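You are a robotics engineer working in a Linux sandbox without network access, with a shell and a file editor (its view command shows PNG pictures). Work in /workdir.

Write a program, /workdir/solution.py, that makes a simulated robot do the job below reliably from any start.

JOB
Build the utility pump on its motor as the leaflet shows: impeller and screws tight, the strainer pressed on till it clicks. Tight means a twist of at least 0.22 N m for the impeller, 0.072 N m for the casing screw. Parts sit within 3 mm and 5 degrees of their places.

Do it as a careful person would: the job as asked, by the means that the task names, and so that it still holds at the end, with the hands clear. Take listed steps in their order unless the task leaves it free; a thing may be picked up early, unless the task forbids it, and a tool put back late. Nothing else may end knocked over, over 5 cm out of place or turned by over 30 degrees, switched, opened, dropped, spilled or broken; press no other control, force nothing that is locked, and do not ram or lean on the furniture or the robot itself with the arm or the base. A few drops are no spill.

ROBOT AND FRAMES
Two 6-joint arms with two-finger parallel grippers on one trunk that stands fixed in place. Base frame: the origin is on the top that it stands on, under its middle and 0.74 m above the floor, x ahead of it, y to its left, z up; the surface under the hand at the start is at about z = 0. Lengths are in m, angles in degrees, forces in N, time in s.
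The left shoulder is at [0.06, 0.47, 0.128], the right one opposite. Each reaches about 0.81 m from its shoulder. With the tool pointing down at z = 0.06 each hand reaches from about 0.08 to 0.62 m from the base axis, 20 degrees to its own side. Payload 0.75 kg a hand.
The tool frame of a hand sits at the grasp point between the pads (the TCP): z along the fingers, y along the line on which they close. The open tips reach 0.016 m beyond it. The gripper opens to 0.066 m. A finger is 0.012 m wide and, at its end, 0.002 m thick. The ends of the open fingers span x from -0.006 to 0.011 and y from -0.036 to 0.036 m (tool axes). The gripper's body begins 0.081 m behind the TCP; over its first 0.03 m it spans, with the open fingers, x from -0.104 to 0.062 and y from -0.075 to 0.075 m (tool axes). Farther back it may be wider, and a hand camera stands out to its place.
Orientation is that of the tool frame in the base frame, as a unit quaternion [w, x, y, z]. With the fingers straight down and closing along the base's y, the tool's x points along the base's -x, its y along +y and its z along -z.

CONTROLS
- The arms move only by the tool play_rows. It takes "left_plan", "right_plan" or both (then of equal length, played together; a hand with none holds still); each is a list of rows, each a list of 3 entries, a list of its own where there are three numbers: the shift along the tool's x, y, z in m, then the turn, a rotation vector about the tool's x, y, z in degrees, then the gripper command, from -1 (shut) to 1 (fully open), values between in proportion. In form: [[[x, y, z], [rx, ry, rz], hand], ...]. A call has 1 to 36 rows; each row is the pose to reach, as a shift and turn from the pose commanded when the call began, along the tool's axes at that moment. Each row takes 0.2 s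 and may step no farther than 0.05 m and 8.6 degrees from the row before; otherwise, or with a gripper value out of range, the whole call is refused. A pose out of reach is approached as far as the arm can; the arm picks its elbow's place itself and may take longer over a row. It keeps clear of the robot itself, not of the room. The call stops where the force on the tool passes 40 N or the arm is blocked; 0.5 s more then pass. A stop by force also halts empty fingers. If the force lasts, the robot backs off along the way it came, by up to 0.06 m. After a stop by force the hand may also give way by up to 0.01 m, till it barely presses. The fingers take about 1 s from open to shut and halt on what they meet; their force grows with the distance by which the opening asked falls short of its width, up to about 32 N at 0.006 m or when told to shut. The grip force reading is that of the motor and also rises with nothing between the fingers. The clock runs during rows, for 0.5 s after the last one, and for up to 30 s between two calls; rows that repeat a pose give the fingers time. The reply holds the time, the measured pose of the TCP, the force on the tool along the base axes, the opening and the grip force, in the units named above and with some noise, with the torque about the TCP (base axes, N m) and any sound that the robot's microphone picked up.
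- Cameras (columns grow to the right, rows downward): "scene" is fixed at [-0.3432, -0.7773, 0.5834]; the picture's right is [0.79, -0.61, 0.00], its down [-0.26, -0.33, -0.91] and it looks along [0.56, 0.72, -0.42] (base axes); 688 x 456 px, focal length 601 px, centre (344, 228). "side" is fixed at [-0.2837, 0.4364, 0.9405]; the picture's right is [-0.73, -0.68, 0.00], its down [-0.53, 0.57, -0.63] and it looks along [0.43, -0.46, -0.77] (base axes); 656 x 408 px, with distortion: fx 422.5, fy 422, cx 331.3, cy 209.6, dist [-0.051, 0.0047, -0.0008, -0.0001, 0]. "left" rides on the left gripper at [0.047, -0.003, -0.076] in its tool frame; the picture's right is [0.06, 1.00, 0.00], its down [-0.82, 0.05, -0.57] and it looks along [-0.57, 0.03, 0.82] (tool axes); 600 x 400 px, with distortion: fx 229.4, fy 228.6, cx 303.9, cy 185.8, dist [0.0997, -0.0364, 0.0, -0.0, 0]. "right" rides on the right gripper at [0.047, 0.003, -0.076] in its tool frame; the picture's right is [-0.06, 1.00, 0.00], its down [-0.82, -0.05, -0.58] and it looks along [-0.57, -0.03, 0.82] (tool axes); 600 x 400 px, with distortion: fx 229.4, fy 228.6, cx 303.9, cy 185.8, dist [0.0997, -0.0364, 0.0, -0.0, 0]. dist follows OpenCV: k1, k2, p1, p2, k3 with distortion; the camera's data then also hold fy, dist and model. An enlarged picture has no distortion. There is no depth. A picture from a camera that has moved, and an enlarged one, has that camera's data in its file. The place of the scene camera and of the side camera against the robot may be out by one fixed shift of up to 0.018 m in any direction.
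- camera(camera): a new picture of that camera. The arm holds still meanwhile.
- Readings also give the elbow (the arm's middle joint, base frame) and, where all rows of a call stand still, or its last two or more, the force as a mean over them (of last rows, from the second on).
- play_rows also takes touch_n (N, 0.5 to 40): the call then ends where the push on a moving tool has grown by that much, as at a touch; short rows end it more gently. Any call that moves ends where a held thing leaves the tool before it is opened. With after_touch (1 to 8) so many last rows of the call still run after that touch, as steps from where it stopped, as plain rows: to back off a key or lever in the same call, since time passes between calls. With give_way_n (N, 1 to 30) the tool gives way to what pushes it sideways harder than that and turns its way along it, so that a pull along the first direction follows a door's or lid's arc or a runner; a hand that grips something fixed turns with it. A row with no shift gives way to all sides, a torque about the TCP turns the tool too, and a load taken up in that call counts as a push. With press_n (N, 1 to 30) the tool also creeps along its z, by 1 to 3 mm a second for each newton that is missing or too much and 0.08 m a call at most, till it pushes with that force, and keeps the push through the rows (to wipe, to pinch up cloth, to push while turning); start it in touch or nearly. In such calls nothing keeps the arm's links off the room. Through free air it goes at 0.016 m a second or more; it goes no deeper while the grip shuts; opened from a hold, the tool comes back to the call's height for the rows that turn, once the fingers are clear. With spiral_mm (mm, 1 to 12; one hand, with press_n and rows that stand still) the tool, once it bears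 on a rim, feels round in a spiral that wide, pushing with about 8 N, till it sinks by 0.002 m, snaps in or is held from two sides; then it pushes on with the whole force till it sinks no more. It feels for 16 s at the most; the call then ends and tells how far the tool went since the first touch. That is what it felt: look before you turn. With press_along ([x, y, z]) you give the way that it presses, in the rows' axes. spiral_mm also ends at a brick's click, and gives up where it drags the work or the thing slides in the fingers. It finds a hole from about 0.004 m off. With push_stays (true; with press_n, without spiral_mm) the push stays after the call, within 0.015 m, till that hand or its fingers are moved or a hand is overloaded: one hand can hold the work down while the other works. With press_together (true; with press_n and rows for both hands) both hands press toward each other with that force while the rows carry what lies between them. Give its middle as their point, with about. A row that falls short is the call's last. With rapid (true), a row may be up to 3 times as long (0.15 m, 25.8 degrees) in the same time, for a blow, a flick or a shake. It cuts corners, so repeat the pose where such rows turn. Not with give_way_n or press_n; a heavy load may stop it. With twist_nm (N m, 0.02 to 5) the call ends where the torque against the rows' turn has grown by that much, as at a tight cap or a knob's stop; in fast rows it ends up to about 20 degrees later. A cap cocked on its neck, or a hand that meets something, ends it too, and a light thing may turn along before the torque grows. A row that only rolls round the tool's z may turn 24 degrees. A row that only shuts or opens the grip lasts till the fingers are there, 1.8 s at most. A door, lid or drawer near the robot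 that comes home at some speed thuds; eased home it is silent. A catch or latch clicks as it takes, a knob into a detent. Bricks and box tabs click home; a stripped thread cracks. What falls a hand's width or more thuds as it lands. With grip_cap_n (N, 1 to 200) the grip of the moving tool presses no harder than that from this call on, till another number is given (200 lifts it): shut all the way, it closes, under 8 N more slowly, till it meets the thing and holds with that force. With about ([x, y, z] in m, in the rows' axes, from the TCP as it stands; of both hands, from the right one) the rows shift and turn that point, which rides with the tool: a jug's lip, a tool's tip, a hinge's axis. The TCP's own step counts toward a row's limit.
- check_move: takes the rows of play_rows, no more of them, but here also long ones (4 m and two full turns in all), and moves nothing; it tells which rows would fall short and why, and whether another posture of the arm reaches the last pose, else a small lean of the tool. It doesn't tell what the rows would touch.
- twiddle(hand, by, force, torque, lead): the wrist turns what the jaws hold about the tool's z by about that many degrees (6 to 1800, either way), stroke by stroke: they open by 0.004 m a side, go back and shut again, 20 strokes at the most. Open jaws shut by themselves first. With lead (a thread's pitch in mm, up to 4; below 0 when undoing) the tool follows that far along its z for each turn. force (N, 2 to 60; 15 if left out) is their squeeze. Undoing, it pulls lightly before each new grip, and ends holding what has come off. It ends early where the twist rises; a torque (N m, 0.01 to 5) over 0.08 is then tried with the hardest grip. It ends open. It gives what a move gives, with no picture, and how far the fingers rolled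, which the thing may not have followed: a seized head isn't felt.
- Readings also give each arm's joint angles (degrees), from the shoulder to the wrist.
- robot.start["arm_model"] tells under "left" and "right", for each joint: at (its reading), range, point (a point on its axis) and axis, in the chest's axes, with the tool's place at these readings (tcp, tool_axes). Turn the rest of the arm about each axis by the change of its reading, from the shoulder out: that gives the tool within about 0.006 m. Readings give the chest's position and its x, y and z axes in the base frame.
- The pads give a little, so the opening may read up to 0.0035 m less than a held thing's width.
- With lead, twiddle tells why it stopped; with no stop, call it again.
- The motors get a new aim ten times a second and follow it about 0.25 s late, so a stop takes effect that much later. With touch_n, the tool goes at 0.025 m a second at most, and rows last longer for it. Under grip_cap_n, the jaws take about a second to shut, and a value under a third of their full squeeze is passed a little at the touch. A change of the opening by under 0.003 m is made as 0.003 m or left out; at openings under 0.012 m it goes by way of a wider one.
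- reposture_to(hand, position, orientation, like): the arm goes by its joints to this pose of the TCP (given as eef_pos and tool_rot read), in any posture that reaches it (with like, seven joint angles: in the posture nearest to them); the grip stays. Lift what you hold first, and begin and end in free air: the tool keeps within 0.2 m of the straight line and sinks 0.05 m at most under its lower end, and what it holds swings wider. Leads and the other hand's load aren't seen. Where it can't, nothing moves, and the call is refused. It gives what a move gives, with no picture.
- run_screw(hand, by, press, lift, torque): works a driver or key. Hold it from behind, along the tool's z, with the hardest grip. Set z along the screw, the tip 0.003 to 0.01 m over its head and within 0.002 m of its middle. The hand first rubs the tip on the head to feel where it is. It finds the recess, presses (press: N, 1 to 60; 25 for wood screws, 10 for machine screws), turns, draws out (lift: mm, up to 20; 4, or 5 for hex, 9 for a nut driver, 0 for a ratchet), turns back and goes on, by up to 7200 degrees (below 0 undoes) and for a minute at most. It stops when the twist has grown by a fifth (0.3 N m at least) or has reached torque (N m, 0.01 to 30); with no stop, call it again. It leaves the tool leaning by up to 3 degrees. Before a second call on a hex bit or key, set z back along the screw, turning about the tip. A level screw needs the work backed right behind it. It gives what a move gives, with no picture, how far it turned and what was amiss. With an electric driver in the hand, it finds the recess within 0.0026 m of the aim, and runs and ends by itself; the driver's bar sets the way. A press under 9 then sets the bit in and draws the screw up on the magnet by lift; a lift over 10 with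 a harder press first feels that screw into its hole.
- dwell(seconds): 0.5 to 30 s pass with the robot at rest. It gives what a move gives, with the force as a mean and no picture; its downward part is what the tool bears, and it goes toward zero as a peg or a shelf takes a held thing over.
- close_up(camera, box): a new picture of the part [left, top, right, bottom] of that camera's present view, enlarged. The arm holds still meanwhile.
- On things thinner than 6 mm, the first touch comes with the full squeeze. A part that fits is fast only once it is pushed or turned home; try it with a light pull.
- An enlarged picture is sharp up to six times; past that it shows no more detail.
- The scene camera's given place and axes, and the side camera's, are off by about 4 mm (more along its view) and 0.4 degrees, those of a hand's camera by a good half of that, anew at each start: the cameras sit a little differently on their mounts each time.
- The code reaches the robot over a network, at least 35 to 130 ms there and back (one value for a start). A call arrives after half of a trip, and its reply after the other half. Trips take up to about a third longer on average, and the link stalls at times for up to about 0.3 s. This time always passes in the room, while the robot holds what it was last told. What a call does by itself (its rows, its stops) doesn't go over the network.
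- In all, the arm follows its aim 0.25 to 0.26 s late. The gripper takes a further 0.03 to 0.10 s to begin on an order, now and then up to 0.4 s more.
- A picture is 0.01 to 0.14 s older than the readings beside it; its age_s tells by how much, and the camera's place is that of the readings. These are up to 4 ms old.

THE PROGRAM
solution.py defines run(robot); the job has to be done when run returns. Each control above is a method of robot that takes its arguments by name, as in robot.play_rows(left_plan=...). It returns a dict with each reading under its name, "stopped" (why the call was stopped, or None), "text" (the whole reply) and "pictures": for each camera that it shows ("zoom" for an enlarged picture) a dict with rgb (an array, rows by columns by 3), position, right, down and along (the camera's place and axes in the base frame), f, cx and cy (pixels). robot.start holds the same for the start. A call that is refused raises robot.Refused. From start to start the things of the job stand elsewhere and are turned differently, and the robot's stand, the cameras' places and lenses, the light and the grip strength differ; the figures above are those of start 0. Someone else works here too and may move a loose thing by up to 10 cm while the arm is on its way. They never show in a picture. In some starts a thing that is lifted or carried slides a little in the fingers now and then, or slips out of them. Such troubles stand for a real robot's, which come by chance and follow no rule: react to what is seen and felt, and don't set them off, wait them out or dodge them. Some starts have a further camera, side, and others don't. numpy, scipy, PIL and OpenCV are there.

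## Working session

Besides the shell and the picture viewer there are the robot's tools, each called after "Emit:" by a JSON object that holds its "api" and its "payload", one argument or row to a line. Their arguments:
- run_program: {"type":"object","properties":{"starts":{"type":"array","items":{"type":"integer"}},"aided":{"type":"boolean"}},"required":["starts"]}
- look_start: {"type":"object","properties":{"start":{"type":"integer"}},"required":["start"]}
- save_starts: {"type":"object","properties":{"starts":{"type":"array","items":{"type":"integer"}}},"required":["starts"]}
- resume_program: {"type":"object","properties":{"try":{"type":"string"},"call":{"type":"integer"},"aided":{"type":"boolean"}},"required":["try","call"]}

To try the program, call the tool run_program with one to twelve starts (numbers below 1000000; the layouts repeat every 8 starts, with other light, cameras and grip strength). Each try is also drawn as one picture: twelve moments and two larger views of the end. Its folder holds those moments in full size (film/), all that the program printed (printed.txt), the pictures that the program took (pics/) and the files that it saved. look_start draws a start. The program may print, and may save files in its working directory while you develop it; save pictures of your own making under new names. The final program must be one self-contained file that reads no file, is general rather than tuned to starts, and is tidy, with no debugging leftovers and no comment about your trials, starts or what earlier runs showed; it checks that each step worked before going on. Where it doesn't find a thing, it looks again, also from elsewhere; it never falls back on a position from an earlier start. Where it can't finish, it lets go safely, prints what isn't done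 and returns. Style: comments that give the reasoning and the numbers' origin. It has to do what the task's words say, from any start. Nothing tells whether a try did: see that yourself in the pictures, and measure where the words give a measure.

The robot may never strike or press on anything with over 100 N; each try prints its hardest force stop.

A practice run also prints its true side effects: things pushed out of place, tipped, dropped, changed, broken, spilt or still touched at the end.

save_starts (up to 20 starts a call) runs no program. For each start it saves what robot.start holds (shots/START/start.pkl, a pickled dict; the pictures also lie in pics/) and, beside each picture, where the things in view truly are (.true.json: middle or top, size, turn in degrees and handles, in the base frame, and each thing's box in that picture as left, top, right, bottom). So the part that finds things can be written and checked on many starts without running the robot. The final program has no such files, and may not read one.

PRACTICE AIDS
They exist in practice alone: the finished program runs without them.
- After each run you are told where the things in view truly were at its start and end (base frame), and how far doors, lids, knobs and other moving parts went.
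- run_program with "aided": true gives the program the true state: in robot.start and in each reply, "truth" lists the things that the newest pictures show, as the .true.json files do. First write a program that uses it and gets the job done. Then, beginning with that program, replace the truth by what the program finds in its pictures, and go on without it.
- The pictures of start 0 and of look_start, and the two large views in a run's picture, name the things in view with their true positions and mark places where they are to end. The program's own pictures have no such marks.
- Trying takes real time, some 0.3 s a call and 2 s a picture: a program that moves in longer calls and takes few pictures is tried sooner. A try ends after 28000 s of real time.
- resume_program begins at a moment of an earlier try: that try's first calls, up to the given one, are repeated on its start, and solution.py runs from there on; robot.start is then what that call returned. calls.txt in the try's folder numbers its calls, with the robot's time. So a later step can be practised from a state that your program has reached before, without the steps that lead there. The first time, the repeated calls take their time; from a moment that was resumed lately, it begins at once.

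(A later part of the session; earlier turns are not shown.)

```bash
cd /workdir; cat src/c_arm.py
```

```text
from b_vision import *  # BUILD-DROP


class Trouble(Exception):
    """A step has not worked, in a way that the caller may be able to put right."""


# ---------------------------------------------------------------------------------------
# Kinematics and calibration
# ---------------------------------------------------------------------------------------

LIVE = [0, 1, 3, 4, 5, 6]  # an arm lists seven joints, but the third has no range
OPENING = 66 * MM
# The next three were measured by comparing the joints' aims with their readings.
FRICTION = np.radians([0.3, 1.2, 0.75, 0.3, 0.4, 0.6])  # how far an aim moves before its joint turns back
SAG = np.radians([0, -3.1, 0, 0, 0, 0])  # per metre that the hand is out from the shoulder
GIVE = np.radians([0.75, 0.185, 0.185, 1.5, 1.5, 1.5])  # per N m
RUN_UP = np.radians([0.9, 1.3, 0.9, 0.7, 1.1, 1.0])  # a little over each joint's friction band
ROLL = np.eye(6)[5]
TIPS = 16 * MM  # how far the finger tips reach beyond the TCP


def hand_pose(position, heading, lean=0.0):
    """Fingers down, leaning forward toward `heading`, which is the way the camera looks."""
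    down = np.diag([-1.0, 1.0, -1.0]) @ spin([0, -np.radians(lean), 0])
    return pose(turn_z(heading)[:3, :3] @ down, position)


class Chain:
    """An arm's kinematics, from the robot's own model. Joint angles are in radians."""

    def __init__(self, start, name):
        model = start["arm_model"][name]
        chest = pose(np.array(start["chest axes"]).T, start["chest position"])
        self.rest = np.radians(model["at"])[LIVE]
        self.limits = np.radians(model["range"])[LIVE]
        self.points = carry(chest, np.array(model["point"])[LIVE])
        self.axes = unit(np.array(model["axis"])[LIVE] @ chest[:3, :3].T)
        axes = Rotation.from_matrix(np.array(model["tool_axes"]).T).as_matrix()
        self.tool = chest @ pose(axes, model["tcp"])
        self.shoulder = self.points[1]

    def walk(self, joints):
        """The tool's pose, and how each joint moves it along and about its own axes."""
        frame, points, axes = np.eye(4), [], []
        for point, axis, angle in zip(self.points, self.axes, joints - self.rest):
            points.append(carry(frame, point))
            axes.append(frame[:3, :3] @ axis)
            turn = spin(axis * angle)
            frame = frame @ pose(turn, point - turn @ point)
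        frame = frame @ self.tool
        sweeps = np.cross(axes, frame[:3, 3] - np.array(points))
        return frame, np.vstack([(sweeps @ frame[:3, :3]).T, (axes @ frame[:3, :3]).T])

    def forward(self, joints):
        return self.walk(joints)[0]

    def solve(self, goal, joints=None):
        """Joint angles for a pose, near the given ones or else elbow up; None if too far."""
        if joints is None:
            swung = bearing(goal[:3, 3] - self.shoulder) - bearing(self.tool[:3, 3] - self.shoulder)
            joints = self.rest + np.radians([wrap(swung) * self.axes[0, 2], 0, 0, 0, 0, 0])
            frame, moves = self.walk(joints)
            joints[5] += np.radians(bearing(goal[:3, 0] @ frame[:3, :3])) * moves[5, 5]
            joints[5] = wrap(joints[5], 2 * np.pi)
        for _ in range(20):
            frame, moves = self.walk(joints)
            miss = gap(frame, goal)
            if np.abs(miss).max() < 1e-6:
                return joints
            step = np.linalg.solve(moves.T @ moves + 1e-6 * np.eye(6), moves.T @ miss)
            joints = joints + step * min(1, 0.4 / np.abs(step).max())
        return None

    def room(self, joints):
        """Degrees left to the nearest joint limit. The elbow is straight at 11 degrees.
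        Near there its friction reads as a force that stops the arm, so 28 counts as its limit."""
        if joints is None:
            return -180.0
        left = np.degrees(np.r_[joints - self.limits[:, 0], self.limits[:, 1] - joints])
        return float(min(left.min(), np.degrees(joints[2]) - 28))


class Calibration:
    """A Kalman filter for what the readings leave out.

    Each arm has 18 errors: its base (6), its joints' zeros (6) and its camera's mount (6).
    The last four values are the motor's place and turn. The motor is fixed and upright, so
    every picture of it is a measurement, and both arms come to share one frame.
    """

    def __init__(self):
        # The spreads are those that the robot's description gives for these errors.
        arm = np.r_[[4 * MM] * 3, np.radians([0.5] * 3), np.radians([1, 1.5, 1.5, 3, 3, 4]),
                    2 * MM, 2 * MM, 4 * MM, np.radians([0.3] * 3)]
        self.values = np.zeros(40)
        self.doubt = np.diag(np.r_[arm, arm, 1.0, 1.0, 1e-6, 1.0] ** 2)

    def motor(self, values=None):
        x, y, z, turn = (self.values if values is None else values)[36:]
        return pose(spin(UP * turn), (x, y, z))

    def place_motor(self, place):
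        self.values[36:] = *place[:3, 3], np.radians(bearing(place[:3, 0]))
        self.doubt[36:], self.doubt[:, 36:] = 0, 0
        self.doubt[36:, 36:] = np.diag([0.02, 0.02, 1e-6, 0.1]) ** 2

    def loosen(self, first, degrees):
        """Lets an arm's joint zeros drift, as they do with posture and load."""
        joints = np.arange(first + 6, first + 12)
        self.doubt[joints, joints] += np.radians(degrees) ** 2

    def update(self, predict, seen, first, floor):
        """Takes in a fit that `predict(values)` should have foreseen, unless it is so far
        off that it must be a false one. `floor` is the error that no fit gets below."""
        noise = np.linalg.inv(seen.weight) + np.diag(floor ** 2)
        values = self.values
        for _ in range(3):
            foreseen = predict(values)
            slopes = np.zeros((6, 40))
            for index in (*range(first, first + 18), 36, 37, 39):
                slopes[:, index] = gap(foreseen, predict(values + 1e-5 * np.eye(40)[index])) / 1e-5
            surprise = gap(foreseen, seen.place) + slopes @ (values - self.values)
            scatter = np.linalg.inv(slopes @ self.doubt @ slopes.T + noise)
            gain = self.doubt @ slopes.T @ scatter
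            values = self.values + gain @ surprise
        log("calibration", first, "surprise %.1f" % (surprise @ scatter @ surprise), surprise[:3] / MM, np.degrees(surprise[3:]))  # BUILD-DROP
        if surprise @ scatter @ surprise > 60:
            return False
        self.values, self.doubt = values, self.doubt - gain @ slopes @ self.doubt
        return True


# ---------------------------------------------------------------------------------------
# An arm with its hand and camera
# ---------------------------------------------------------------------------------------

def finger_shape(opening):
    """The edges of both fingers near their tips, as triangulated from the hand cameras."""
    edges = np.array([[(8.8, 0, 16), (-0.8, -0.15, 15.7)],
                      [(-1.6, 0, 14.7), (-19.6, 5.0, -33.6)],
                      [(8.7, 1.9, 15), (13.5, 14.05, -10.6)]]) + (0, opening / MM / 2, 0)
    return Shape(lines=np.r_[edges, edges * (1, -1, 1)])


# What a finger hides from its own camera (mm, y from the pad), drawn a little too large.
FINGER_COVER = np.array([(9, 0, 16), (-1, 0, 16), (-27, 7, -55), (-60, 20, -90), (-60, 200, -90),
                         (15.5, 200, -20), (15.5, 18.5, -20), (9, 2, 16)])


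class Arm:
    """Poses given to an arm are true ones; it turns them into what its readings would be."""

    def __init__(self, robot, name, calibration):
        self.robot, self.name, self.calibration = robot, name, calibration
        self.side, self.first = (1, 0) if name == "left" else (-1, 18)  # its first value in the calibration
        self.chain = Chain(robot.start, name)
        self.lens = robot.start["pictures"][name]
        self.given_mount = inverse(self.chain.tool) @ Picture(self.lens).frame
        self.grip, self.clicked = 1.0, False
        self.load = None
        self.note(robot.start)
        # The robot doesn't tell where it aims, so that is kept here, in joint angles.
        # It is only a guess (`adrift`) at the start and after a stop.
        self.aim, self.adrift = self.joints.copy(), True
        self.trim = np.zeros(6)  # what landings have shown to be missing from lead()
        self.clockwise = ROLL * np.sign(self.chain.walk(self.joints)[1][5, 5])  # the arms are mirrored

    # ----- where it is

    def note(self, reply):
        self.reply, self.pictured = reply, None
        w, x, y, z = reply[self.name + "_tool_rot"]
        read = pose(Rotation.from_quat([x, y, z, w]).as_matrix(), reply[self.name + "_eef_pos"])
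        listed = np.radians(reply[self.name + "_joint angles"])[LIVE]
        solved = self.chain.solve(read, listed)  # finer than the listed 0.1 degrees
        self.joints = listed if solved is None else solved
        self.opening = reply[self.name + "_grip_width"]
        self.force = np.array(reply.get(self.name + "_mean force", reply[self.name + "_ft_force"]))
        self.twist = float(-np.array(reply[self.name + "_torque"]) @ read[:3, 2])  # against a clockwise turn
        self.torque = np.array(reply[self.name + "_torque"])  # BUILD-DROP

    def errors(self, values=None):
        own = (self.calibration.values if values is None else values)[self.first:self.first + 18]
        base = nudge(shift(*self.chain.shoulder), own[:6]) @ shift(*-self.chain.shoulder)
        return base, own[6:12], nudge(self.given_mount, own[12:])

    def tool_at(self, joints, values=None):
        base, zeros, _ = self.errors(values)
        return base @ self.chain.forward(joints + zeros)

    def camera_at(self, joints, values=None):
        return self.tool_at(joints, values) @ self.errors(values)[2]

    @property
    def tool(self):
        return self.tool_at(self.joints)

    @property
    def mount(self):
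        return self.errors()[2]

    def joints_for(self, goal, near=None):
        base, zeros, _ = self.errors()
        solved = self.chain.solve(inverse(base) @ goal, None if near is None else near + zeros)
        return None if solved is None else solved - zeros

    def room(self, goal):
        return self.chain.room(self.joints_for(goal))

    def inward(self, place):
        return unit((self.chain.shoulder - place[:3, 3]) * (1, 1, 0))

    def outward(self, point):
        """The heading from the shoulder to a point, at which the wrist isn't rolled."""
        return bearing(point - self.chain.shoulder)

    def within_reach(self, goal):
        """A waypoint, drawn in toward the shoulder as far as the arm needs."""
        for drawn in np.arange(0, 0.2, 0.01):
            nearer = shift(*self.inward(goal) * drawn) @ goal
            if self.room(nearer) > 3:
                return nearer
        return goal

    # ----- what to aim at

    def shifting(self, joints, step):
        """The joints' change that shifts the tool by a step, to first order."""
        frame, moves = self.chain.walk(joints + self.errors()[1])
        return np.linalg.solve(moves, np.r_[step @ frame[:3, :3], 0, 0, 0])

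    def run_up(self, joints):
        """The last of each joint's way in a landing: 12 mm down, and enough to take up its friction."""
        sinking = self.shifting(joints, -12 * MM * UP)
        return np.where(sinking < np.radians(-0.1), -1, 1) * np.maximum(np.abs(sinking), RUN_UP)

    def lead(self, joints, moving=None):
        """How far the aim has to be ahead of the joints, against their sag and, if they are
        `moving` by a step (as in a landing, if none is given), their friction."""
        moving = self.run_up(joints) if moving is None else moving
        out = np.linalg.norm((self.chain.forward(joints)[:3, 3] - self.chain.shoulder)[:2])
        return self.trim + SAG * out + FRICTION / 2 * np.clip(moving / np.radians(0.25), -1, 1)

    def strain(self, joints, force, point):
        """How much farther it has to be ahead for a point of the hand to exert a force."""
        frame, moves = self.chain.walk(joints + self.errors()[1])
        own = force @ frame[:3, :3]
        return GIVE * (moves.T @ np.r_[own, np.cross(point, own)])

    # ----- moving

    def rows(self, aims, grip):
        start = self.chain.forward(self.aim)
        rows, last = [], np.zeros(3)
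        for aim in aims:
            step = gap(start, self.chain.forward(aim))
            turn = np.degrees(step[3:])
            if np.linalg.norm(turn - last) > 180:  # past half a turn, a rotation vector flips over
                turn = turn - 360 * unit(turn)
            rows.append([step[:3].tolist(), turn.tolist(), grip])
            last = turn
        return rows

    def play(self, aims, opening=None, **options):
        """Runs through a list of aims, with more rows put in wherever a step is too long.
        Tells whether it got to the end without a stop."""
        if opening is not None and self.load is None:
            self.grip = float(np.clip(2 * opening / OPENING - 1, -1, 1))
        path, last = [], self.aim
        for aim in aims:
            step = gap(self.chain.forward(last), self.chain.forward(aim))
            most = 23.5 if np.array_equal(aim[:5], last[:5]) else 7.8  # a pure roll may be faster
            count = int(max(np.linalg.norm(step[:3]) / 0.042, np.degrees(np.linalg.norm(step[3:])) / most)) + 1
            path += [last + (aim - last) * (i + 1) / count for i in range(count)]
            last = aim
        for first in range(0, len(path), 36):
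            piece = path[first:first + 36]
            try:
                self.note(self.robot.play_rows(**{self.name + "_plan": self.rows(piece, self.grip)}, **options))
            except self.robot.Refused as refusal:
                raise Trouble(f"a move of the {self.name} arm was refused: {refusal}")
            self.aim = piece[-1]
            self.clicked = self.clicked or any(sound in self.reply["text"] for sound in ("click", "snap"))
            self.adrift = self.adrift or "out of reach" in self.reply["text"]
            keep_move(self, piece)  # BUILD-DROP
            if self.reply["stopped"] or np.abs(self.aim - self.joints).max() > np.radians(8):
                log("STOPPED", np.degrees(self.aim - self.joints), self.force)  # BUILD-DROP
                # After a stop, or a pose that it could not reach, the robot aims where it is.
                self.aim, self.adrift = self.joints.copy(), True
                return False
        return True

    def must_play(self, aims, opening=None):
        if not self.play(aims, opening):
            raise Trouble(f"the {self.name} arm was stopped on its way")

    def anchor(self):
        """Sets the robot's aim to a known one that holds the hand where it is."""
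        self.trim = np.zeros(6)
        aim = self.joints + self.lead(self.joints, 0.0)
        place = self.chain.forward(aim)
        x, y, z, w = Rotation.from_matrix(place[:3, :3]).as_quat()
        try:
            self.note(self.robot.reposture_to(
                hand=self.name, position=place[:3, 3].tolist(), orientation=[w, x, y, z],
                like=list(self.reply[self.name + "_joint angles"])))
        except self.robot.Refused:
            log("anchor refused")  # BUILD-DROP
            return  # landings will trim the difference away
        self.aim, self.adrift = (self.joints.copy(), True) if self.reply["stopped"] else (aim, False)

    def would_reach(self, path):
        """Asks the robot whether it would meet itself, or its mast, along a path."""
        picked = path[::-1][::len(path) // 36 + 1][::-1]
        rows = self.rows([joints + self.lead(joints, 0.0) for joints in picked], self.grip)
        try:
            return "fall short" not in self.robot.check_move(**{self.name + "_plan": rows})["text"]
        except self.robot.Refused:
            return False

    def line(self, goal, start):
        """Joint angles along the straight way to a pose, or None if that leaves the reach."""
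        end = self.joints_for(goal)
        if self.chain.room(end) < 0:
            return None
        origin, path = self.tool_at(start)[:3, 3], []
        count = int(max(np.linalg.norm(goal[:3, 3] - origin) / 0.036, np.degrees(abs(end - start)[5]) / 14,
                        np.degrees(np.linalg.norm(gap(self.tool_at(start), goal)[3:])) / 7)) + 1
        for share in np.arange(1, count + 1) / count:
            between = start + (end - start) * share
            here = pose(self.tool_at(between)[:3, :3], origin + (goal[:3, 3] - origin) * share)
            path.append(self.joints_for(here, between))
            if self.chain.room(path[-1]) < min(-4, self.chain.room(start) - 2):
                return None
        return path

    def follow(self, path, opening=None):
        """Goes through a list of joint angles, to within some millimetres."""
        steps = np.diff([self.joints] + path, axis=0)
        aims = [joints + self.lead(joints, step) for joints, step in zip(path, steps)]
        self.must_play(aims + aims[-1:], opening)

    def land(self, goal, point=(0, 0, 0), within=0.5 * MM):
        """Brings a point of the hand over its place in `goal` despite the joints' friction.

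        Friction holds each joint up to 0.6 degrees short of its aim, but alike each time
        if it comes from the same side. So the hand comes in from above, the way it will go
        on, and does so again with the aim moved by what it missed.
        """
        joints = self.joints_for(goal)
        if self.chain.room(joints) < 0:
            raise Trouble(f"the {self.name} arm can't reach {goal[:3, 3].round(2)}")
        run_up = self.run_up(joints)
        # The robot re-solves its joints only for a change of about 1 mm; a roll forces it to.
        roll = ROLL * np.radians(3)
        for attempt in range(6):
            aim = joints + self.lead(joints)
            self.must_play([aim - run_up * a - roll * b for a, b in
                            ((1, 1), (1, 1), (0.35, 0.75), (0.17, 0.5), (0.06, 0.25), (0, 0))])
            miss = carry(self.tool, point) - carry(goal, point)
            turn = np.degrees(np.linalg.norm(gap(goal, self.tool)[3:]))
            log("  land", miss / MM, "%.2f" % turn, np.degrees(self.trim), self.force)  # BUILD-DROP
            harmless = np.clip(miss[2], -1.5 * MM, 3 * MM)  # the height comes in jumps, and matters less
            if (np.hypot(*miss[:2]) < within * (1 + 0.15 * attempt) and miss[2] == harmless and turn < 0.8) or attempt == 5:
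                return
            missing = joints + self.shifting(joints, UP * harmless / 2) - self.joints
            self.trim = self.trim + missing * (1.0 if np.linalg.norm(miss - UP * harmless) > 1.5 * MM else 0.6)
            if np.abs(self.trim).max() > np.radians(3.5):  # more than sag and friction explain
                self.adrift = True
                raise Trouble(f"something holds the {self.name} hand back")

    def sink(self, depth, pace=3 * MM, **options):
        """Moves the aim straight down (or up) from where it is."""
        count = int(abs(depth) / pace) + 1
        aims = [self.aim]
        for _ in range(count):
            aims.append(aims[-1] + self.shifting(self.joints + aims[-1] - self.aim, -UP * depth / count))
        return self.play(aims[1:], **options)

    def sink_to(self, height, point=(0, 0, 0)):
        """Lowers a point of the hand to a height, step by step, and tells how far it stays
        short. The arm gives 1 mm per newton, so a hand that lags by 4 mm has met something."""
        expected = carry(self.tool, point)[2]
        for _ in range(12):
            left = carry(self.tool, point)[2] - height
            if left < 0.7 * MM or left + height - expected > 4 * MM:
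                break
            step = left if left < 3 * MM else min(left - 1.5 * MM, 11 * MM)
            expected -= step
            if not self.sink(step, 4 * MM):
                break
        return carry(self.tool, point)[2] - height

    def rise(self, height, pace=12 * MM):
        """Goes straight up, as far as it can. The first row takes off any strain and takes
        up the joints' friction; left to itself, the hand would swerve by some 5 mm."""
        path = [self.joints]
        count = int(height / pace) + 1
        for _ in range(count):
            step = self.shifting(path[-1], UP * height / count)
            if self.chain.room(path[-1] + step) < min(0, self.chain.room(path[-1])):
                # At the end of its reach the hand can only rise by coming in as well.
                step = self.shifting(path[-1], (UP + self.inward(self.tool)) * height / count)
            path.append(path[-1] + step)
        return self.play([joints + self.lead(joints, self.shifting(joints, 10 * MM * UP)) for joints in path])

    def glide(self, aim, rows, **options):
        """Changes the aim evenly over some rows, and gives the joints time to follow."""
        return self.play([self.aim + (aim - self.aim) * min(1, (i + 1) / rows) for i in range(rows + 1)], **options)

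    def come_down(self, goal, point, height):
        """Lands a point of the hand at a height over its place in `goal`, and sinks from
        there. Tells how far it stays short."""
        self.land(shift(z=height) @ goal, point, 0.8 * MM)
        return self.sink_to(carry(goal, point)[2], point)

    def settle(self, goal, point, height):
        """Comes down anew if a stroke has drawn the hand off its place. A small correction
        would not do: the joints stick, and then jump."""
        if np.abs(carry(self.tool, point) - carry(goal, point)).max() > 2 * MM:
            self.rise(height)
            self.come_down(goal, point, height)

    @property
    def rolled(self):
        """How far the wrist is turned clockwise, as seen from above."""
        return float(np.degrees(self.aim @ self.clockwise))

    def roll_to(self, degrees, pace=23.0, opening=None, **options):
        """Rolls the wrist, by `pace` degrees a row, after the fingers have moved."""
        turn = self.clockwise * np.radians(degrees - self.rolled)
        count = int(abs(degrees - self.rolled) / pace) + 1
        shares = np.arange(1 if opening is None else 0, count + 1) / count
        return self.play([self.aim + turn * share for share in shares], opening, **options)

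    def open_to(self, opening):
        self.play([self.aim] * 2, opening)

    def shut(self, force=200):
        self.play([self.aim] * 2, 0.0, grip_cap_n=force)

    def hold_still(self):
        """After a fast move the arm swings for another 0.3 s."""
        self.play([self.aim])

    # ----- looking

    def view(self, target, distance, heading, lean):
        """The hand's pose from which the camera sees a point past the finger tips: these
        are 8 degrees from the camera's axis, and the point is put at 17."""
        result = hand_pose((0, 0, 0), heading, lean)
        sight = result[:3, :3] @ self.mount[:3, :3] @ spin([np.radians(17), 0, 0])[:, 2]
        result[:3, 3] = target - sight * distance - result[:3, :3] @ self.mount[:3, 3]
        return result

    def snap(self, *spots):
        """An enlarged picture that takes in some spots, as (point, size), or else the whole view."""
        whole = np.array(np.shape(self.lens["rgb"])[1::-1])
        corners = [] if spots else [(0, 0), whole]
        for point, size in spots:
            here = carry(inverse(self.camera_at(self.joints)), point)
            flat, reach = here[:2] / max(here[2], 0.02), size / 2 / max(here[2], 0.02)
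            k1, k2 = self.lens.get("dist", (0, 0))[:2]
            bent = flat * (1 + k1 * min(flat @ flat, 2) + k2 * min(flat @ flat, 2) ** 2)
            corners += [(self.lens["cx"], self.lens["cy"]) + self.lens["f"] * (bent + more) for more in (-reach, reach)]
        half = whole / 2 * np.clip(np.max(np.ptp(corners, axis=0) / whole), 1 / 6, 1)  # sharp up to six times
        middle = np.clip((np.min(corners, 0) + np.max(corners, 0)) / 2, half, whole - half)
        box = np.rint(np.r_[middle - half, middle + half]).astype(int).tolist()
        picture = Picture(self.robot.close_up(camera=self.name, box=box)["pictures"]["zoom"])
        given = picture.frame @ inverse(self.given_mount)
        if self.pictured is not None:  # a joint may have slipped on since the last picture
            self.joints = self.joints + np.linalg.solve(self.chain.walk(self.joints)[1], gap(self.pictured, given))
        self.pictured, picture.frame = given, self.camera_at(self.joints)
        picture.joints = self.joints  # BUILD-DROP
        self.mask_fingers(picture)
        keep_picture(self, picture)  # BUILD-DROP
        return picture

    def mask_fingers(self, picture):
        picture.masked[:] = 0
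        for side in (1, -1):
            corners = (FINGER_COVER * MM + (0, self.opening / 2, 0)) * (1, side, 1)
            pixels = picture.pixel(carry(inverse(self.mount), corners))
            cv2.fillPoly(picture.masked, [np.rint(pixels).astype(np.int32)], 1)
        margin = 2 * int(2 + picture.f / 200) + 1
        picture.masked = cv2.dilate(picture.masked, np.ones((margin, margin), np.uint8))
```

```bash
cd /workdir; cat dev/drive.py src/a_log.py dev/st.sh; cat solution.py; grep -n "TROUBLE\|spot\|approach\|identify" runs/056_start42/log.txt | cut -c1-170 | head -40
```

```text
"""dev driver: runs the job's steps with logging and checkpoints"""
import sys; sys.path[:0]=['/workdir/src','/workdir/dev']
import traceback, time
from g_job import *
from sess import *
def tell(robot,names):
    if not robot.truth: return
    for t in robot.truth:
        if any(n in t['name'] for n in names): log('   TRUTH',t['name'],np.array(t['centre'])*1000,t['yaw'],t['tilt'],t['foot_top_z'])
KEY={1:['seat'],2:['shaft seal'],3:['impeller'],4:['casing gasket'],5:['volute'],8:['casing screw'],11:['casing screw'],12:['driver'],19:['casing screw','driver','volute'],20:['strainer']}
def steps(c,first=0,last=99):
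    try:
        for i,(name,step) in enumerate(c.steps()):
            if not first<=i<=last: continue
            log('=== STEP',i,name,'cpu %.0f'%time.process_time())
            ok=c.attempt(name,step)
            tell(STATE['robot'],KEY.get(i,[]))
            if not ok: print('FAILED step',i); break
            save(c,'s%d'%i)
        c.withdraw()
    except Exception:
        log(traceback.format_exc()); print('CRASH in step',i,traceback.format_exc()[-300:]); return
    log('=== END',ok,'cpu %.0f'%time.process_time())
import os, sys, time, pickle, numpy as np, cv2
np.set_printoptions(precision=2, suppress=True, linewidth=220)
STATE = dict(n=0, robot=None, t0=time.time(), pics=0)
def log(*a):
    with open(STATE.get('file', 'log.txt'), 'a') as f: print('[%d %.0fs]' % (STATE['n'], STATE.get('t', 0)), *a, file=f)
def remarks(r):
    return [l for l in r['text'].split('\n') if l and not l.startswith(('left_', 'right_', 'chest', 't:', 'stops so far', 'left joints', 'right joints'))]
class Spy:
    """counts calls"""
    def __init__(s, robot):
        s.r = robot; s.start = robot.start; s.Refused = robot.Refused; s.truth = robot.start.get('truth'); STATE['robot'] = s
    def __getattr__(s, k):
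        f = getattr(s.r, k)
        def g(**kw):
            r = f(**kw); STATE['n'] += 1
            if 't' in r: STATE['t'] = r['t']
            if r.get('truth'): s.truth = r['truth']
            if k not in ('close_up', 'camera') and remarks(r) and remarks(r) != ['every row is in reach']: log(k, remarks(r))
            return r
        return g
def keep_picture(arm, picture):
    picture.number = STATE['n']
    os.makedirs('kept', exist_ok=True)
    pickle.dump(dict(hand=arm.name, joints=picture.joints, frame=picture.frame, mount=arm.mount, opening=arm.opening, f=picture.f, centre=picture.centre,
                     values=arm.calibration.values.copy(), png=cv2.imencode('.png', picture.rgb)[1], masked=np.packbits(picture.masked)), open('kept/%04d.pkl' % STATE['n'], 'wb'))
def show(picture, items, tag=''):
    from dbg import draw
    os.makedirs('seen', exist_ok=True)
    im = np.ascontiguousarray(draw(picture, items, flip=True))
    cv2.putText(im, '%s %s' % (getattr(picture, 'number', ''), tag), (5, 18), 0, 0.55, (255, 0, 255), 2)
    STATE['pics'] += 1
    cv2.imwrite('seen/%04d_%03d.jpg' % (getattr(picture, 'number', 0), STATE['pics']), im[..., ::-1], [1, 90])
def keep_move(arm, piece):
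    with open('moves.txt', 'a') as f:
        print(STATE['n'], arm.name, len(piece), *('%.3f' % v for v in np.degrees(np.r_[arm.aim, arm.joints])), '%.4f' % arm.opening, *arm.force, *arm.torque, file=f)
def log_screws():
    r = STATE['robot']
    if r and r.truth: log('YAW', [t['yaw'] for t in r.truth if t['name'] == 'casing screw'])
#!/bin/bash
# summary of a run: dev/st.sh 046
for d in /workdir/runs/$1_*; do echo "## $(basename $d) $(grep -c . $d/log.txt) $(grep -e '=== ' $d/log.txt | tail -1 | cut -c1-70)"; grep -h -e TROUBLE -e STOPPED -e Error $d/log.txt | cut -c1-${2:-170} | head -${3:-8}; done
import sys; sys.path[:0]=['/workdir/src','/workdir/dev']
from drive import *
def run(robot):
    robot=Spy(robot)
    if robot.start['t']>100:
        c=restore(robot,'054_start42','s11'); c.stand_home=c.farthest=None
        return steps(c,12)
    c=Job(robot); c.attempt('ready',c.get_ready)
    line_up=c.line_up
    for i in range(5):
        def off(arm,target,heights,look):
            t=line_up(arm,target,heights,lambda t: shift(*polar(1*MM,45+72*i))@look(t)); return t
        c.line_up=off
        def cycle():
            arm=c.take(DRIVER); c.put_back(arm); 
            try: c.see_driver()
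            finally: tell(robot,['stubby'])
        if not c.attempt('cycle',cycle): break
    c.line_up=line_up
    def screw():
        arm=c.take(SCREW); c.put_back(arm); tell(robot,['casing screw'])
    c.attempt('screw',screw); c.attempt('screw',screw)
    bring=c.bring; n=[0]
    def wrong(arm,heights,turn=0):
        n[0]+=1; home=c.home
        if n[0]==1: c.home=lambda part: home(part)@turn_z(7 if arm.name=='right' else -40)
        try: return bring(arm,heights,turn)
        finally: c.home=home
    c.bring=wrong
    c.attempt('casing',c.fit_casing); tell(robot,['volute'])
    c.withdraw()
4:[811 1078s] spot [ 0.16 -0.06  0.  ] 15.440037453175293
7:[817 1084s] approach driver's stand right lean 0 turn 12
25:[845 1122s] approach screwdriver left lean 0 turn 3
179:[1000 1422s] TROUBLE put the screwdriver back the screwdriver doesn't show in its stand
181:[1006 1427s] identify screwdriver 0.33 191 [160.31 -56.61   6.88] -82
183:[1010 1430s] identify screwdriver 0.75 186 [160.12 -56.85   6.33] -82
186:[1014 1434s] TROUBLE put the screwdriver back neither arm can get at the driver's stand
189:[1020 1440s] TROUBLE put the screwdriver back neither arm can get at the driver's stand
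192:[1026 1445s] TROUBLE put the screwdriver back neither arm can get at the driver's stand
195:[1032 1450s] TROUBLE put the screwdriver back neither arm can get at the driver's stand
```

```bash
cd /workdir; sed -n 1,150p src/d_parts.py | cut -c1-190; grep -n "^def \|^class \|    def " src/b_vision.py src/a_geom.py; sed -n '/^def locate/,/^def [a-z]/p' src/b_vision.py; sed -n '/^def leeway/,/^def [a-z]/p' src/b_vision.py
```

```text
from c_arm import *  # BUILD-DROP


# ---------------------------------------------------------------------------------------
# The parts, in mm. Their sizes were measured by fitting these shapes to close pictures
# taken from several sides. Each frame has its origin in the middle of the part's foot.
# ---------------------------------------------------------------------------------------

class Part:
    """A thing on the bench: how to know it, and how much room it takes.

    outline, top  its edges as they show from straight above, and their height
    face, tint    a ring (radius, z) on it, and a test of that ring's colour against the bench's
    turns         the turns worth trying, for a part that isn't round
    key           edges that tell the turn of a part that is nearly round
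    rests         how high its foot stands above the bench
    stands_in     what holds it upright there
    bulk          the radius that takes in all that sticks out of it
    view          spots on its axis, as (z, size), that a picture of it has to take in
    """

    def __init__(self, name, shape, radius, height, outline=None, top=None, face=(0, 0), tint=None,
                 turns=(0,), key=None, rests=0, stands_in=None, bulk=None, view=None):
        self.name, self.shape, self.outline, self.tint = name, shape, outline, tint
        self.turns, self.key, self.stands_in = turns, key, stands_in
        self.radius, self.height, self.rests = radius * MM, height * MM, rests * MM
        self.top, self.bulk = (top or height) * MM, (bulk or radius) * MM
        self.view = np.array(view or [(height / 2, 2.4 * radius + 13)]) * MM
        reach = 3 * MM if stands_in else self.bulk  # a shank's, or the whole part's
        self.foot = np.array([polar(reach, degrees) for degrees in range(0, 360, 20)] + [np.zeros(3)])
        self.face = np.array([polar(face[0], degrees, face[1]) for degrees in range(0, 360, 10)]) * MM
        self.around = np.array([polar(radius * 1.2 + 12, degrees, -rests) for degrees in range(0, 360, 10)]) * MM

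    def spots(self, place, more=0.0):
        return [(carry(place, UP * z), size + more) for z, size in self.view]

    def looks_right(self, picture, place):
        """Tests how much brighter, redder and yellower than the bench it is, in log units."""
        own, bench = picture.colour(place, self.face), picture.colour(place, self.around)
        if own is None or bench is None:
            return False
        red, green, blue = own - bench
        return self.tint is None or self.tint(green, red - green, green - blue)


def round_shape(circles, tubes=(), sides=()):
    """A shape about one axis, from (z, radius), (inner, outer, bottom, top) and (radius, bottom, top)."""
    return Shape(tubes=[(0, 0, *row) for row in tubes], circles=[(0, 0, *row) for row in circles],
                 sides=[(0, 0, *row) for row in sides])


def rings(*radii):
    return round_shape([(0, radius) for radius in radii])


def block_shape(length, width, top):
    corners = [(length / 2 * a, width / 2 * b) for a, b in ((1, 1), (-1, 1), (-1, -1), (1, -1))]
    rims = [((*corners[i - 1], z), (*corners[i], z)) for i in range(4) for z in (0, top)]
    return Shape(boxes=[(-length / 2, length / 2, -width / 2, width / 2, 0, top)],
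                 lines=rims + [((*corner, 0), (*corner, top)) for corner in corners])


def vanes(z):
    """The top edges of the impeller's eight vanes, from their bearings at six radii."""
    radii = (10.2, 13.25, 16.3, 19.35, 22.4, 26.5)
    edges = ((12.2, 19.6, 27.7, 36.2, 44.9, 56.7), (-6.8, 5.0, 15.9, 26.3, 36.5, 49.9))
    return Shape(lines=[[polar(radii[i], edge[i] + turn, z) for i in (piece, piece + 1)]
                        for turn in range(0, 360, 45) for edge in edges for piece in range(5)])


def handle_ring(z, half):
    """A section of the driver's handle: a superellipse of power 2.7, a little wider along y."""
    turns = np.radians(np.arange(7.5, 370, 15))
    circle = np.c_[np.cos(turns), np.sin(turns)]
    points = np.c_[half * np.sign(circle) * np.abs(circle) ** (2 / 2.71) * (0.939, 1), z + 0 * turns]
    return Shape(lines=np.stack([points[:-1], points[1:]], 1))


def is_black(bright, red, yellow):
    return bright < -0.3 and abs(red) < 0.25


# The motor's origin is on top of its flange, with x toward the back ear. The ears aren't
# evenly spaced, so the casing fits in one way only.
EARS = [polar(60, degrees)[:2] for degrees in (0, 125, -125)]
MOTOR_EARS = Shape(tubes=[(*ear, 0, 7.1, -14, 0) for ear in EARS] + [(0, 0, 0, 54.5, -14.2, 0)],
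                   circles=[(*ear, z, r) for ear in EARS for z, r in ((-0.1, 7.1), (-0.6, 2.7))],
                   sides=[(*ear, 7.1, -14, 0) for ear in EARS])
MOTOR_BODY = round_shape(
    [(0, 54.45), (-14.2, 54.45), (8.95, 39.35), (8.95, 41.4), (27.5, 3), (1.9, 15.35), (1.9, 12.05)],
    [(39.35, 43.5, 0, 6), (39.35, 41.4, 0, 8.95), (0, 4, 0, 27.5), (12.05, 15.35, 0, 1.9), (0, 54.5, -14.2, 0)],
    [(4, 1, 20), (54.45, -14.2, 0)])
MOTOR = Part("motor", MOTOR_BODY + MOTOR_EARS, 54.5, 27.5, rings(54.5, 40.4), 4, (28, 0), key=MOTOR_EARS, rests=100)

SEAT = Part("seal seat", round_shape([(10, 10.83), (10, 5.33), (9.2, 4.5), (0.3, 11)],
                                     [(4.5, 11, 0, 9.2), (5.33, 10.83, 0, 10)], [(11, 1, 9)]),
            11, 10, rings(11, 5), face=(8, 10), tint=lambda bright, red, yellow: bright > 0.1 and abs(red) < 0.2)

SEAL = Part("shaft seal", round_shape([(11, 9.39), (11, 5.22), (10.2, 4.38), (8.5, 9.5), (0.3, 9.5)],
                                      [(4.38, 9.5, 0, 10.2), (5.22, 9.39, 0, 11)], [(9.5, 1, 10)]),
            9.5, 11, rings(9.5), face=(7.3, 11), tint=is_black)

IMPELLER = Part("impeller", vanes(10.85) + round_shape([(0, 28), (1.75, 28), (11.25, 7.5), (11.25, 4.3)],
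                                                       [(0, 28, 0, 1.75), (4.3, 7.5, 0, 11.7), (22, 23, 0, 8)]),
                28, 12, vanes(0), 10.85, (17, 6), lambda bright, red, yellow: yellow > 0.05 and red < 0.25,
                turns=range(0, 45, 5), view=[(6, 72)])

# The gasket is round, so its turn is taken to be that of the two rails that it lies on.
RAILS = Shape(lines=[((-54.6, y, 0), (54.6, y, 0)) for y in (-29.7, -22, 22, 29.7)])
GASKET = Part("gasket", round_shape([(z, r) for z in (0, 3.6) for r in (43.4, 49)], [(43.4, 49, 0, 3.6)]),
              49, 3.6, rings(43.4, 49), 3, (46.2, 3), lambda bright, red, yellow: red > 0.3, key=RAILS, rests=14)

OUTLET = round_shape([(82, 12.1)], [(0, 12, 40, 82)], [(12.2, 51, 65), (12.8, 67, 80)])
CASING_KEY = Shape(tubes=[(*ear, 0, 7.4, 0, 35.2) for ear in EARS] + [(0, 0, 0, 50, 0, 35.6)],
                   circles=[(*ear, z, r) for ear in EARS for z, r in ((35.2, 7.4), (35.2, 2.84), (0, 7.4))],
                   sides=[(*ear, 7.4, 0, 35.2) for ear in EARS],
                   limbs=[(turn_z(-65) @ pose(spin([0, np.pi / 2, 0]), UP * 18.8 * MM), OUTLET)])
CASING = Part("casing", CASING_KEY + round_shape(
    [(35.3, 50), (0, 50), (49.5, 13.9), (49.5, 18.8), (35.7, 18.8)], [(13.9, 18.8, 35.6, 49.5)],
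    [(50, 0, 35.6), (18.8, 35.6, 49.5)]),
    50, 50, rings(50), 35.6, (35, 35.6), is_black, key=CASING_KEY, bulk=83, view=[(28, 150)])
# The top of one of the casing's ears, with the chamfer that leads into its hole.
EAR_TOP = round_shape([(0, 7.5), (0, 3.8), (-0.9, 2.88)], [(3.8, 7.5, -50, 0), (2.88, 7.5, -50, -0.9)], [(7.5, -30, 0)])

STRAINER = Part("strainer", round_shape([(0, 26), (24, 25.1), (22.5, 26), (7, 26)],
                                        [(0, 26, 0, 22.5), (0, 25.1, 0, 24)], [(26, 0, 22.5)]),
                26, 24, rings(25.5), face=(15, 24), tint=lambda bright, red, yellow: max(abs(red), abs(yellow)) < 0.15)

HOLDER_HOLES = (-40, 0, 40)
HOLDER = Part("screw holder", block_shape(125, 40, 24) + Shape(circles=[(x, 0, 24, 3) for x in HOLDER_HOLES]),
              62, 24, block_shape(125, 40, 0.01), face=(14, 24), tint=lambda bright, red, yellow: abs(red) < 0.2,
              turns=range(0, 180, 5), view=[(24, 130)])
SHANK = 45 * MM
# Only its tip's short edge tells which way a screw leans from the camera, so that counts six times.
SCREW = Part("screw", round_shape([(45, 4.5), (47.8, 4.5), (49.1, 3.6), (49.1, 2.88)] + [(0.3, 2.53)] * 6,
                                  [(0, 2.53, 0, 45), (0, 4.5, 45, 47.8), (0, 3.6, 47.8, 49.1)],
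                                  [(2.53, 1, 45), (4.5, 45, 47.8)]),
             4.5, 49.1, rests=4, stands_in=HOLDER, view=[(0, 20), (47, 16)])

STAND = Part("driver's stand", block_shape(60, 60, 36) + round_shape([(36, 3.74)]), 42, 36, block_shape(60, 60, 0.01),
             face=(20, 36), tint=lambda bright, red, yellow: abs(red) < 0.2, turns=range(0, 90, 5), view=[(36, 85)])
# The driver's handle shows where its colours meet and at its collar. Its bit is a
# four-pointed star whose blades lie square to the handle's flats.
STAR = [polar(1.0 if corner % 2 else 2.65, 45 * corner, 1.3) for corner in range(9)]
DRIVER = Part("screwdriver", handle_ring(89.25, 16.83) + handle_ring(57.1, 13.15) + handle_ring(48.07, 14.02)
              + Shape(lines=list(zip(STAR, STAR[1:])))
              + round_shape([(15.4, 3)], [(0, 15.6, 70, 88), (0, 14.5, 89.5, 93), (0, 11, 93, 97), (0, 13.6, 63, 70),
                                          (0, 12, 50, 63), (0, 13, 46.5, 47.5), (0, 2.9, 12, 44)], [(3, 4, 42)]),
              17, 99, handle_ring(0, 17), 90, (8, 96), lambda bright, red, yellow: yellow > 0.45,
              turns=range(0, 180, 10), rests=5, stands_in=STAND, view=[(42, 65)])
src/b_vision.py:10:class Shape:
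src/b_vision.py:20:    def __init__(self, tubes=(), boxes=(), circles=(), lines=(), sides=(), limbs=()):
src/b_vision.py:28:    def __add__(self, other):
src/b_vision.py:34:    def hides(self, points, eye):
src/b_vision.py:57:    def edges(self, eye, spacing):
src/b_vision.py:85:class Picture:
src/b_vision.py:88:    def __init__(self, data):
src/b_vision.py:99:    def pixel(self, points):
src/b_vision.py:103:    def ray(self, pixels):
src/b_vision.py:107:    def shows(self, pixels, border=3):
src/b_vision.py:112:    def slopes(self, blur):
src/b_vision.py:122:    def edge_field(self, blur):
src/b_vision.py:130:    def overhead(self, scale, low, high):
src/b_vision.py:146:    def colour(self, place, points):
src/b_vision.py:152:    def outline(self, shape, place, screens=(), anywhere=False):
src/b_vision.py:166:    def across(self, pixels, normals, reach, blur):
src/b_vision.py:186:class Fit:
src/b_vision.py:189:    def __init__(self, place, score, count, weight=None):
src/b_vision.py:192:    def merit(self):
src/b_vision.py:197:def leeway(sideways, up, tilt, turn=0.1):
src/b_vision.py:203:def pinned(point, direction):
src/b_vision.py:209:def fit(picture, shape, place, stiffness, screens=()):
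src/b_vision.py:235:def slide_search(picture, shape, guesses, reach, screens=(), keep=4, blur=1.6):
src/b_vision.py:265:def locate(picture, shape, guesses, reach, spread, screens=(), level=True):
src/b_vision.py:284:def nearer_and_farther(picture, place, share):
src/b_vision.py:290:def best_turn(picture, shape, place):
src/a_geom.py:15:def pose(rotation=None, position=(0, 0, 0)):
src/a_geom.py:23:def shift(x=0.0, y=0.0, z=0.0):
src/a_geom.py:27:def spin(vector):
src/a_geom.py:32:def spin_vector(rotation):
src/a_geom.py:36:def turn_z(degrees):
src/a_geom.py:40:def inverse(frame):
src/a_geom.py:44:def carry(frame, points):
src/a_geom.py:48:def nudge(frame, step):
src/a_geom.py:53:def gap(frame, other):
src/a_geom.py:59:def unit(vector):
src/a_geom.py:63:def wrap(degrees, period=360.0):
src/a_geom.py:67:def bearing(vector):
src/a_geom.py:71:def angle_between(a, b):
src/a_geom.py:75:def swing(a, b):
src/a_geom.py:81:def polar(radius, degrees, z=0.0):
def locate(picture, shape, guesses, reach, spread, screens=(), level=True):
    """The best fit of a shape within `reach` of some guessed places, all in the base frame.

    With `level`, a match that lies to one side stays at the height of its guess. With a
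    reach of 0, the first guess is only refined.
    """
    eye = inverse(picture.frame)
    starts, screens = [eye @ guess for guess in guesses], [(screen, eye @ at) for screen, at in screens]
    best = fit(picture, shape, starts[0], spread, screens)
    for _, place, ray in slide_search(picture, shape, starts, reach, screens, 4, 2.0) if reach else ():
        axis = place[:3, 2] if level else unit(place[:3, 3])
        moved = pose(place[:3, :3], ray * (place[:3, 3] @ axis) / (ray @ axis))
        best = max(best, fit(picture, shape, moved, spread, screens), key=Fit.merit)
    show(picture, [(shape, best.place, screens)], "%.2f %d" % (best.score, best.count))  # BUILD-DROP
    best.place = picture.frame @ best.place
    log("    locate %.2f %d" % (best.score, best.count), gap(guesses[0], best.place)[:3] / MM, np.degrees(gap(guesses[0], best.place)[3:]))  # BUILD-DROP
    return best


def nearer_and_farther(picture, place, share):
def leeway(sideways, up, tilt, turn=0.1):
    """How far a shape may be from its guessed place, along and about its own axes (mm,
    degrees), as the stiffness of a spring. It holds what a picture leaves open."""
    return np.diag(1 / np.r_[np.array([sideways, sideways, up]) * MM, np.radians([tilt, tilt, turn])] ** 2)


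def pinned(point, direction):
```

```bash
cd /workdir; sed -n 1,24p runs/056_start42/log.txt | cut -c1-150; sed -n 165,200p runs/056_start42/log.txt | cut -c1-170; cat dev/sess.py
```

```text
[805 0s] === STEP 12 bring the screwdriver within reach cpu 1
[810 1078s]     locate 0.57 234 [-0.28  1.54 -1.29] [-1.29  0.03  0.37]
[811 1078s]     locate 0.78 399 [-0.49  0.43 -3.82] [-0.39  0.19 87.85]
[811 1078s] spot [ 0.16 -0.06  0.  ] 15.440037453175293
[814 1082s]     locate 0.66 238 [ 0.3   0.05 -1.81] [0.09 0.03 0.4 ]
[815 1082s]     locate 0.83 375 [-0.28 -0.01 -2.17] [-0.45  0.07 87.89]
[817 1084s] approach driver's stand right lean 0 turn 12
[818 1084s]     locate 0.71 293 [ 0.42 -0.16  0.4 ] [ 0.05  0.42 -0.07]
[819 1086s]   land [-0.69  3.35  0.68] 0.91 [-0.15  0.88 -1.49  0.1   0.58  0.15] [1.8 1.7 4.2]
[820 1088s]   land [0.86 0.53 0.3 ] 0.20 [-0.1  -0.5  -0.43  0.03  0.15 -0.27] [2.  1.2 4. ]
[821 1088s]     locate 0.73 333 [ 0.2  -0.32 -0.27] [ 0.04  0.24 -0.02]
[824 1092s] shut 59.8 [ 0.51 -0.19  0.48] [ 0.02 -0.01  5.74]
[828 1098s]   land [ 0.16 -2.54 -1.95] 0.54 [-0.1  -0.5  -0.43  0.03  0.15 -0.27] [ 1.3 -0.5 -3.3]
[829 1100s]   land [-0.56 -0.71 -1.73] 0.39 [ 0.02 -0.46 -0.76 -0.    0.03  0.21] [-0.5 -1.8 -3.3]
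[830 1102s]   land [-0.09 -0.9  -2.05] 0.26 [-0.05 -0.56 -0.73  0.07 -0.12  0.17] [ 0.3 -1.9 -4. ]
[831 1104s]   land [-0.68  0.02 -2.03] 0.22 [-0.01 -0.63 -0.78  0.02 -0.14  0.25] [-0.6 -5.  -5.6]
[832 1106s]   land [ 0.78 -0.6  -1.65] 0.68 [-0.09 -0.76 -0.74  0.07 -0.17  0.16] [ 1.1  0.1 -7.1]
[833 1107s]   land [ 0.27 -0.93 -2.1 ] 0.32 [ 0.01 -0.86 -0.7   0.01 -0.26 -0.09] [ 2.3  2.2 -4.6]
[840 1114s]     locate 0.48 211 [ 2.2  -0.63  0.04] [2.41 1.62 0.31]
[841 1114s]     locate 0.81 351 [-0.42 -0.01 -1.31] [-0.09  0.22 -1.78]
[841 1114s]    TRUTH stubby screwdriver [160. -55.  54.] 104.0 86 [0.005, 0.103]
[841 1114s]    TRUTH driver holder [160. -60.  18.] -92.0 0 [0.0, 0.036]
[841 1114s] CHECKPOINT s12 call 841
[841 1114s] === STEP 13 tighten the first screw cpu 5
[984 1402s] held screwdriver 0.70 [-1.11 -0.06 83.37] [-0.4   0.02] open 33.2
[984 1402s]     locate 0.78 140 [-0.09  0.19  0.04] [-0.04  0.04 -0.27]
[984 1402s] line up [ 0.67  1.54 15.59]
[985 1404s]   land [0.21 0.28 3.75] 0.44 [ 0.09 -0.18 -0.64 -0.16  0.24  0.01] [ 1.2 -3.7  2.4]
[986 1406s]   land [ 0.55 -0.96  5.16] 0.47 [ 0.11  0.14 -0.96 -0.16  0.45  0.19] [ 0.6 -1.3  3.4]
[987 1408s]   land [ 0.   -0.26  1.39] 0.15 [ 0.11  0.47 -0.85 -0.09  0.45  0.04] [ 0.5 -0.9  3.2]
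[988 1408s]     locate 0.70 230 [0.   0.01 0.01] [ 0.   -0.    0.02]
[988 1408s] held screwdriver 0.70 [-1.1  -0.07 83.37] [-0.4   0.02] open 33.2
[988 1408s]     locate 0.73 143 [-0.12 -0.05  0.04] [-0.04  0.04 -0.01]
[988 1408s] line up [-0.05 -0.13  7.35]
[992 1411s]     locate 0.70 206 [ 0.04 -0.04  0.01] [-0.03 -0.03  0.03]
[992 1411s] held screwdriver 0.70 [-1.06 -0.03 83.36] [-0.43 -0.  ] open 33.2
[992 1411s] lowered [-0.38 -0.08 -6.12] -0.1 [ 1.2 -1.7  4. ]
[1000 1422s]     locate 0.30 223 [-0.42 -0.56  1.02] [-1.23 -3.16  0.13]
[1000 1422s] TROUBLE put the screwdriver back the screwdriver doesn't show in its stand
[1006 1427s]     locate 0.66 191 [ 4.93 -0.91  1.88] [ -5.04   0.77 177.93]
[1006 1427s] identify screwdriver 0.33 191 [160.31 -56.61   6.88] -82
[1010 1430s]     locate 0.75 186 [5.37 1.   1.33] [ -4.79  -0.86 178.03]
[1010 1430s] identify screwdriver 0.75 186 [160.12 -56.85   6.33] -82
[1013 1434s]     locate 0.75 212 [-0.6   0.15  0.14] [0.86 0.14 0.5 ]
[1014 1434s]     locate 0.83 355 [-0.43 -0.66 -1.1 ] [-0.06  0.32 -1.88]
[1014 1434s] TROUBLE put the screwdriver back neither arm can get at the driver's stand
[1019 1440s]     locate 0.71 226 [ 0.7   0.35 -0.36] [ 0.08 -0.15 -0.06]
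[1020 1440s]     locate 0.82 349 [-0.68 -0.7  -1.39] [-0.21  0.33 -1.9 ]
[1020 1440s] TROUBLE put the screwdriver back neither arm can get at the driver's stand
[1025 1445s]     locate 0.76 212 [-0.79 -0.09  0.1 ] [-0.02  0.12  0.05]
[1026 1445s]     locate 0.82 348 [-0.67 -0.71 -1.25] [-0.09  0.35 -1.79]
[1026 1445s] TROUBLE put the screwdriver back neither arm can get at the driver's stand
[1031 1450s]     locate 0.75 217 [ 0.27 -0.09  0.03] [-0.06  0.   -0.06]
[1032 1450s]     locate 0.82 353 [-0.65 -0.82 -1.27] [-0.1   0.34 -1.88]
[1032 1450s] TROUBLE put the screwdriver back neither arm can get at the driver's stand
[1032 1450s]    TRUTH volute casing [135.  69. 129.] -90.0 0 [0.104, 0.154]
[1032 1450s]    TRUTH casing screw [186.  80. 119.] 43.0 0 [0.095, 0.144]
[1032 1450s]    TRUTH casing screw [ 92. 129. 119.] 130.0 0 [0.095, 0.144]
[1032 1450s]    TRUTH casing screw [ 92.  31. 119.] 111.0 0 [0.095, 0.144]
[1032 1450s]    TRUTH stubby screwdriver [160. -56.  54.] 94.0 81 [0.004, 0.104]
import sys; sys.path[:0]=['/workdir/src','/workdir/dev']
import pickle,os,glob,importlib,copyreg
from a_log import *
import d_parts
def _part(n): return getattr(d_parts,{'MOTOR_TOP':'MOTOR'}.get(n,n))
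def _red(p): return _part,([k for k,v in vars(d_parts).items() if v is p][0],)
copyreg.pickle(d_parts.Part,_red)
def save(c,tag,**extra):
    robots=[a.robot for a in c.arms]
    for a in c.arms: a.robot=None
    pickle.dump((c,STATE['n'],extra),open('ck_%s.pkl'%tag,'wb')); log('CHECKPOINT',tag,'call',STATE['n'])
    for a,r in zip(c.arms,robots): a.robot=r
def restore(robot,run,tag):
    c,n,extra=pickle.load(open(glob.glob('/workdir/runs/%s*/ck_%s.pkl'%(run,tag))[0],'rb')); STATE['n']=n
    for a in c.arms: a.robot=robot; a.note(robot.start)
    return c
def truth(robot,name):
    import numpy as np
    return [(np.array(t['centre']),t['yaw'],t['tilt']) for t in robot.truth if t['name']==name]
```

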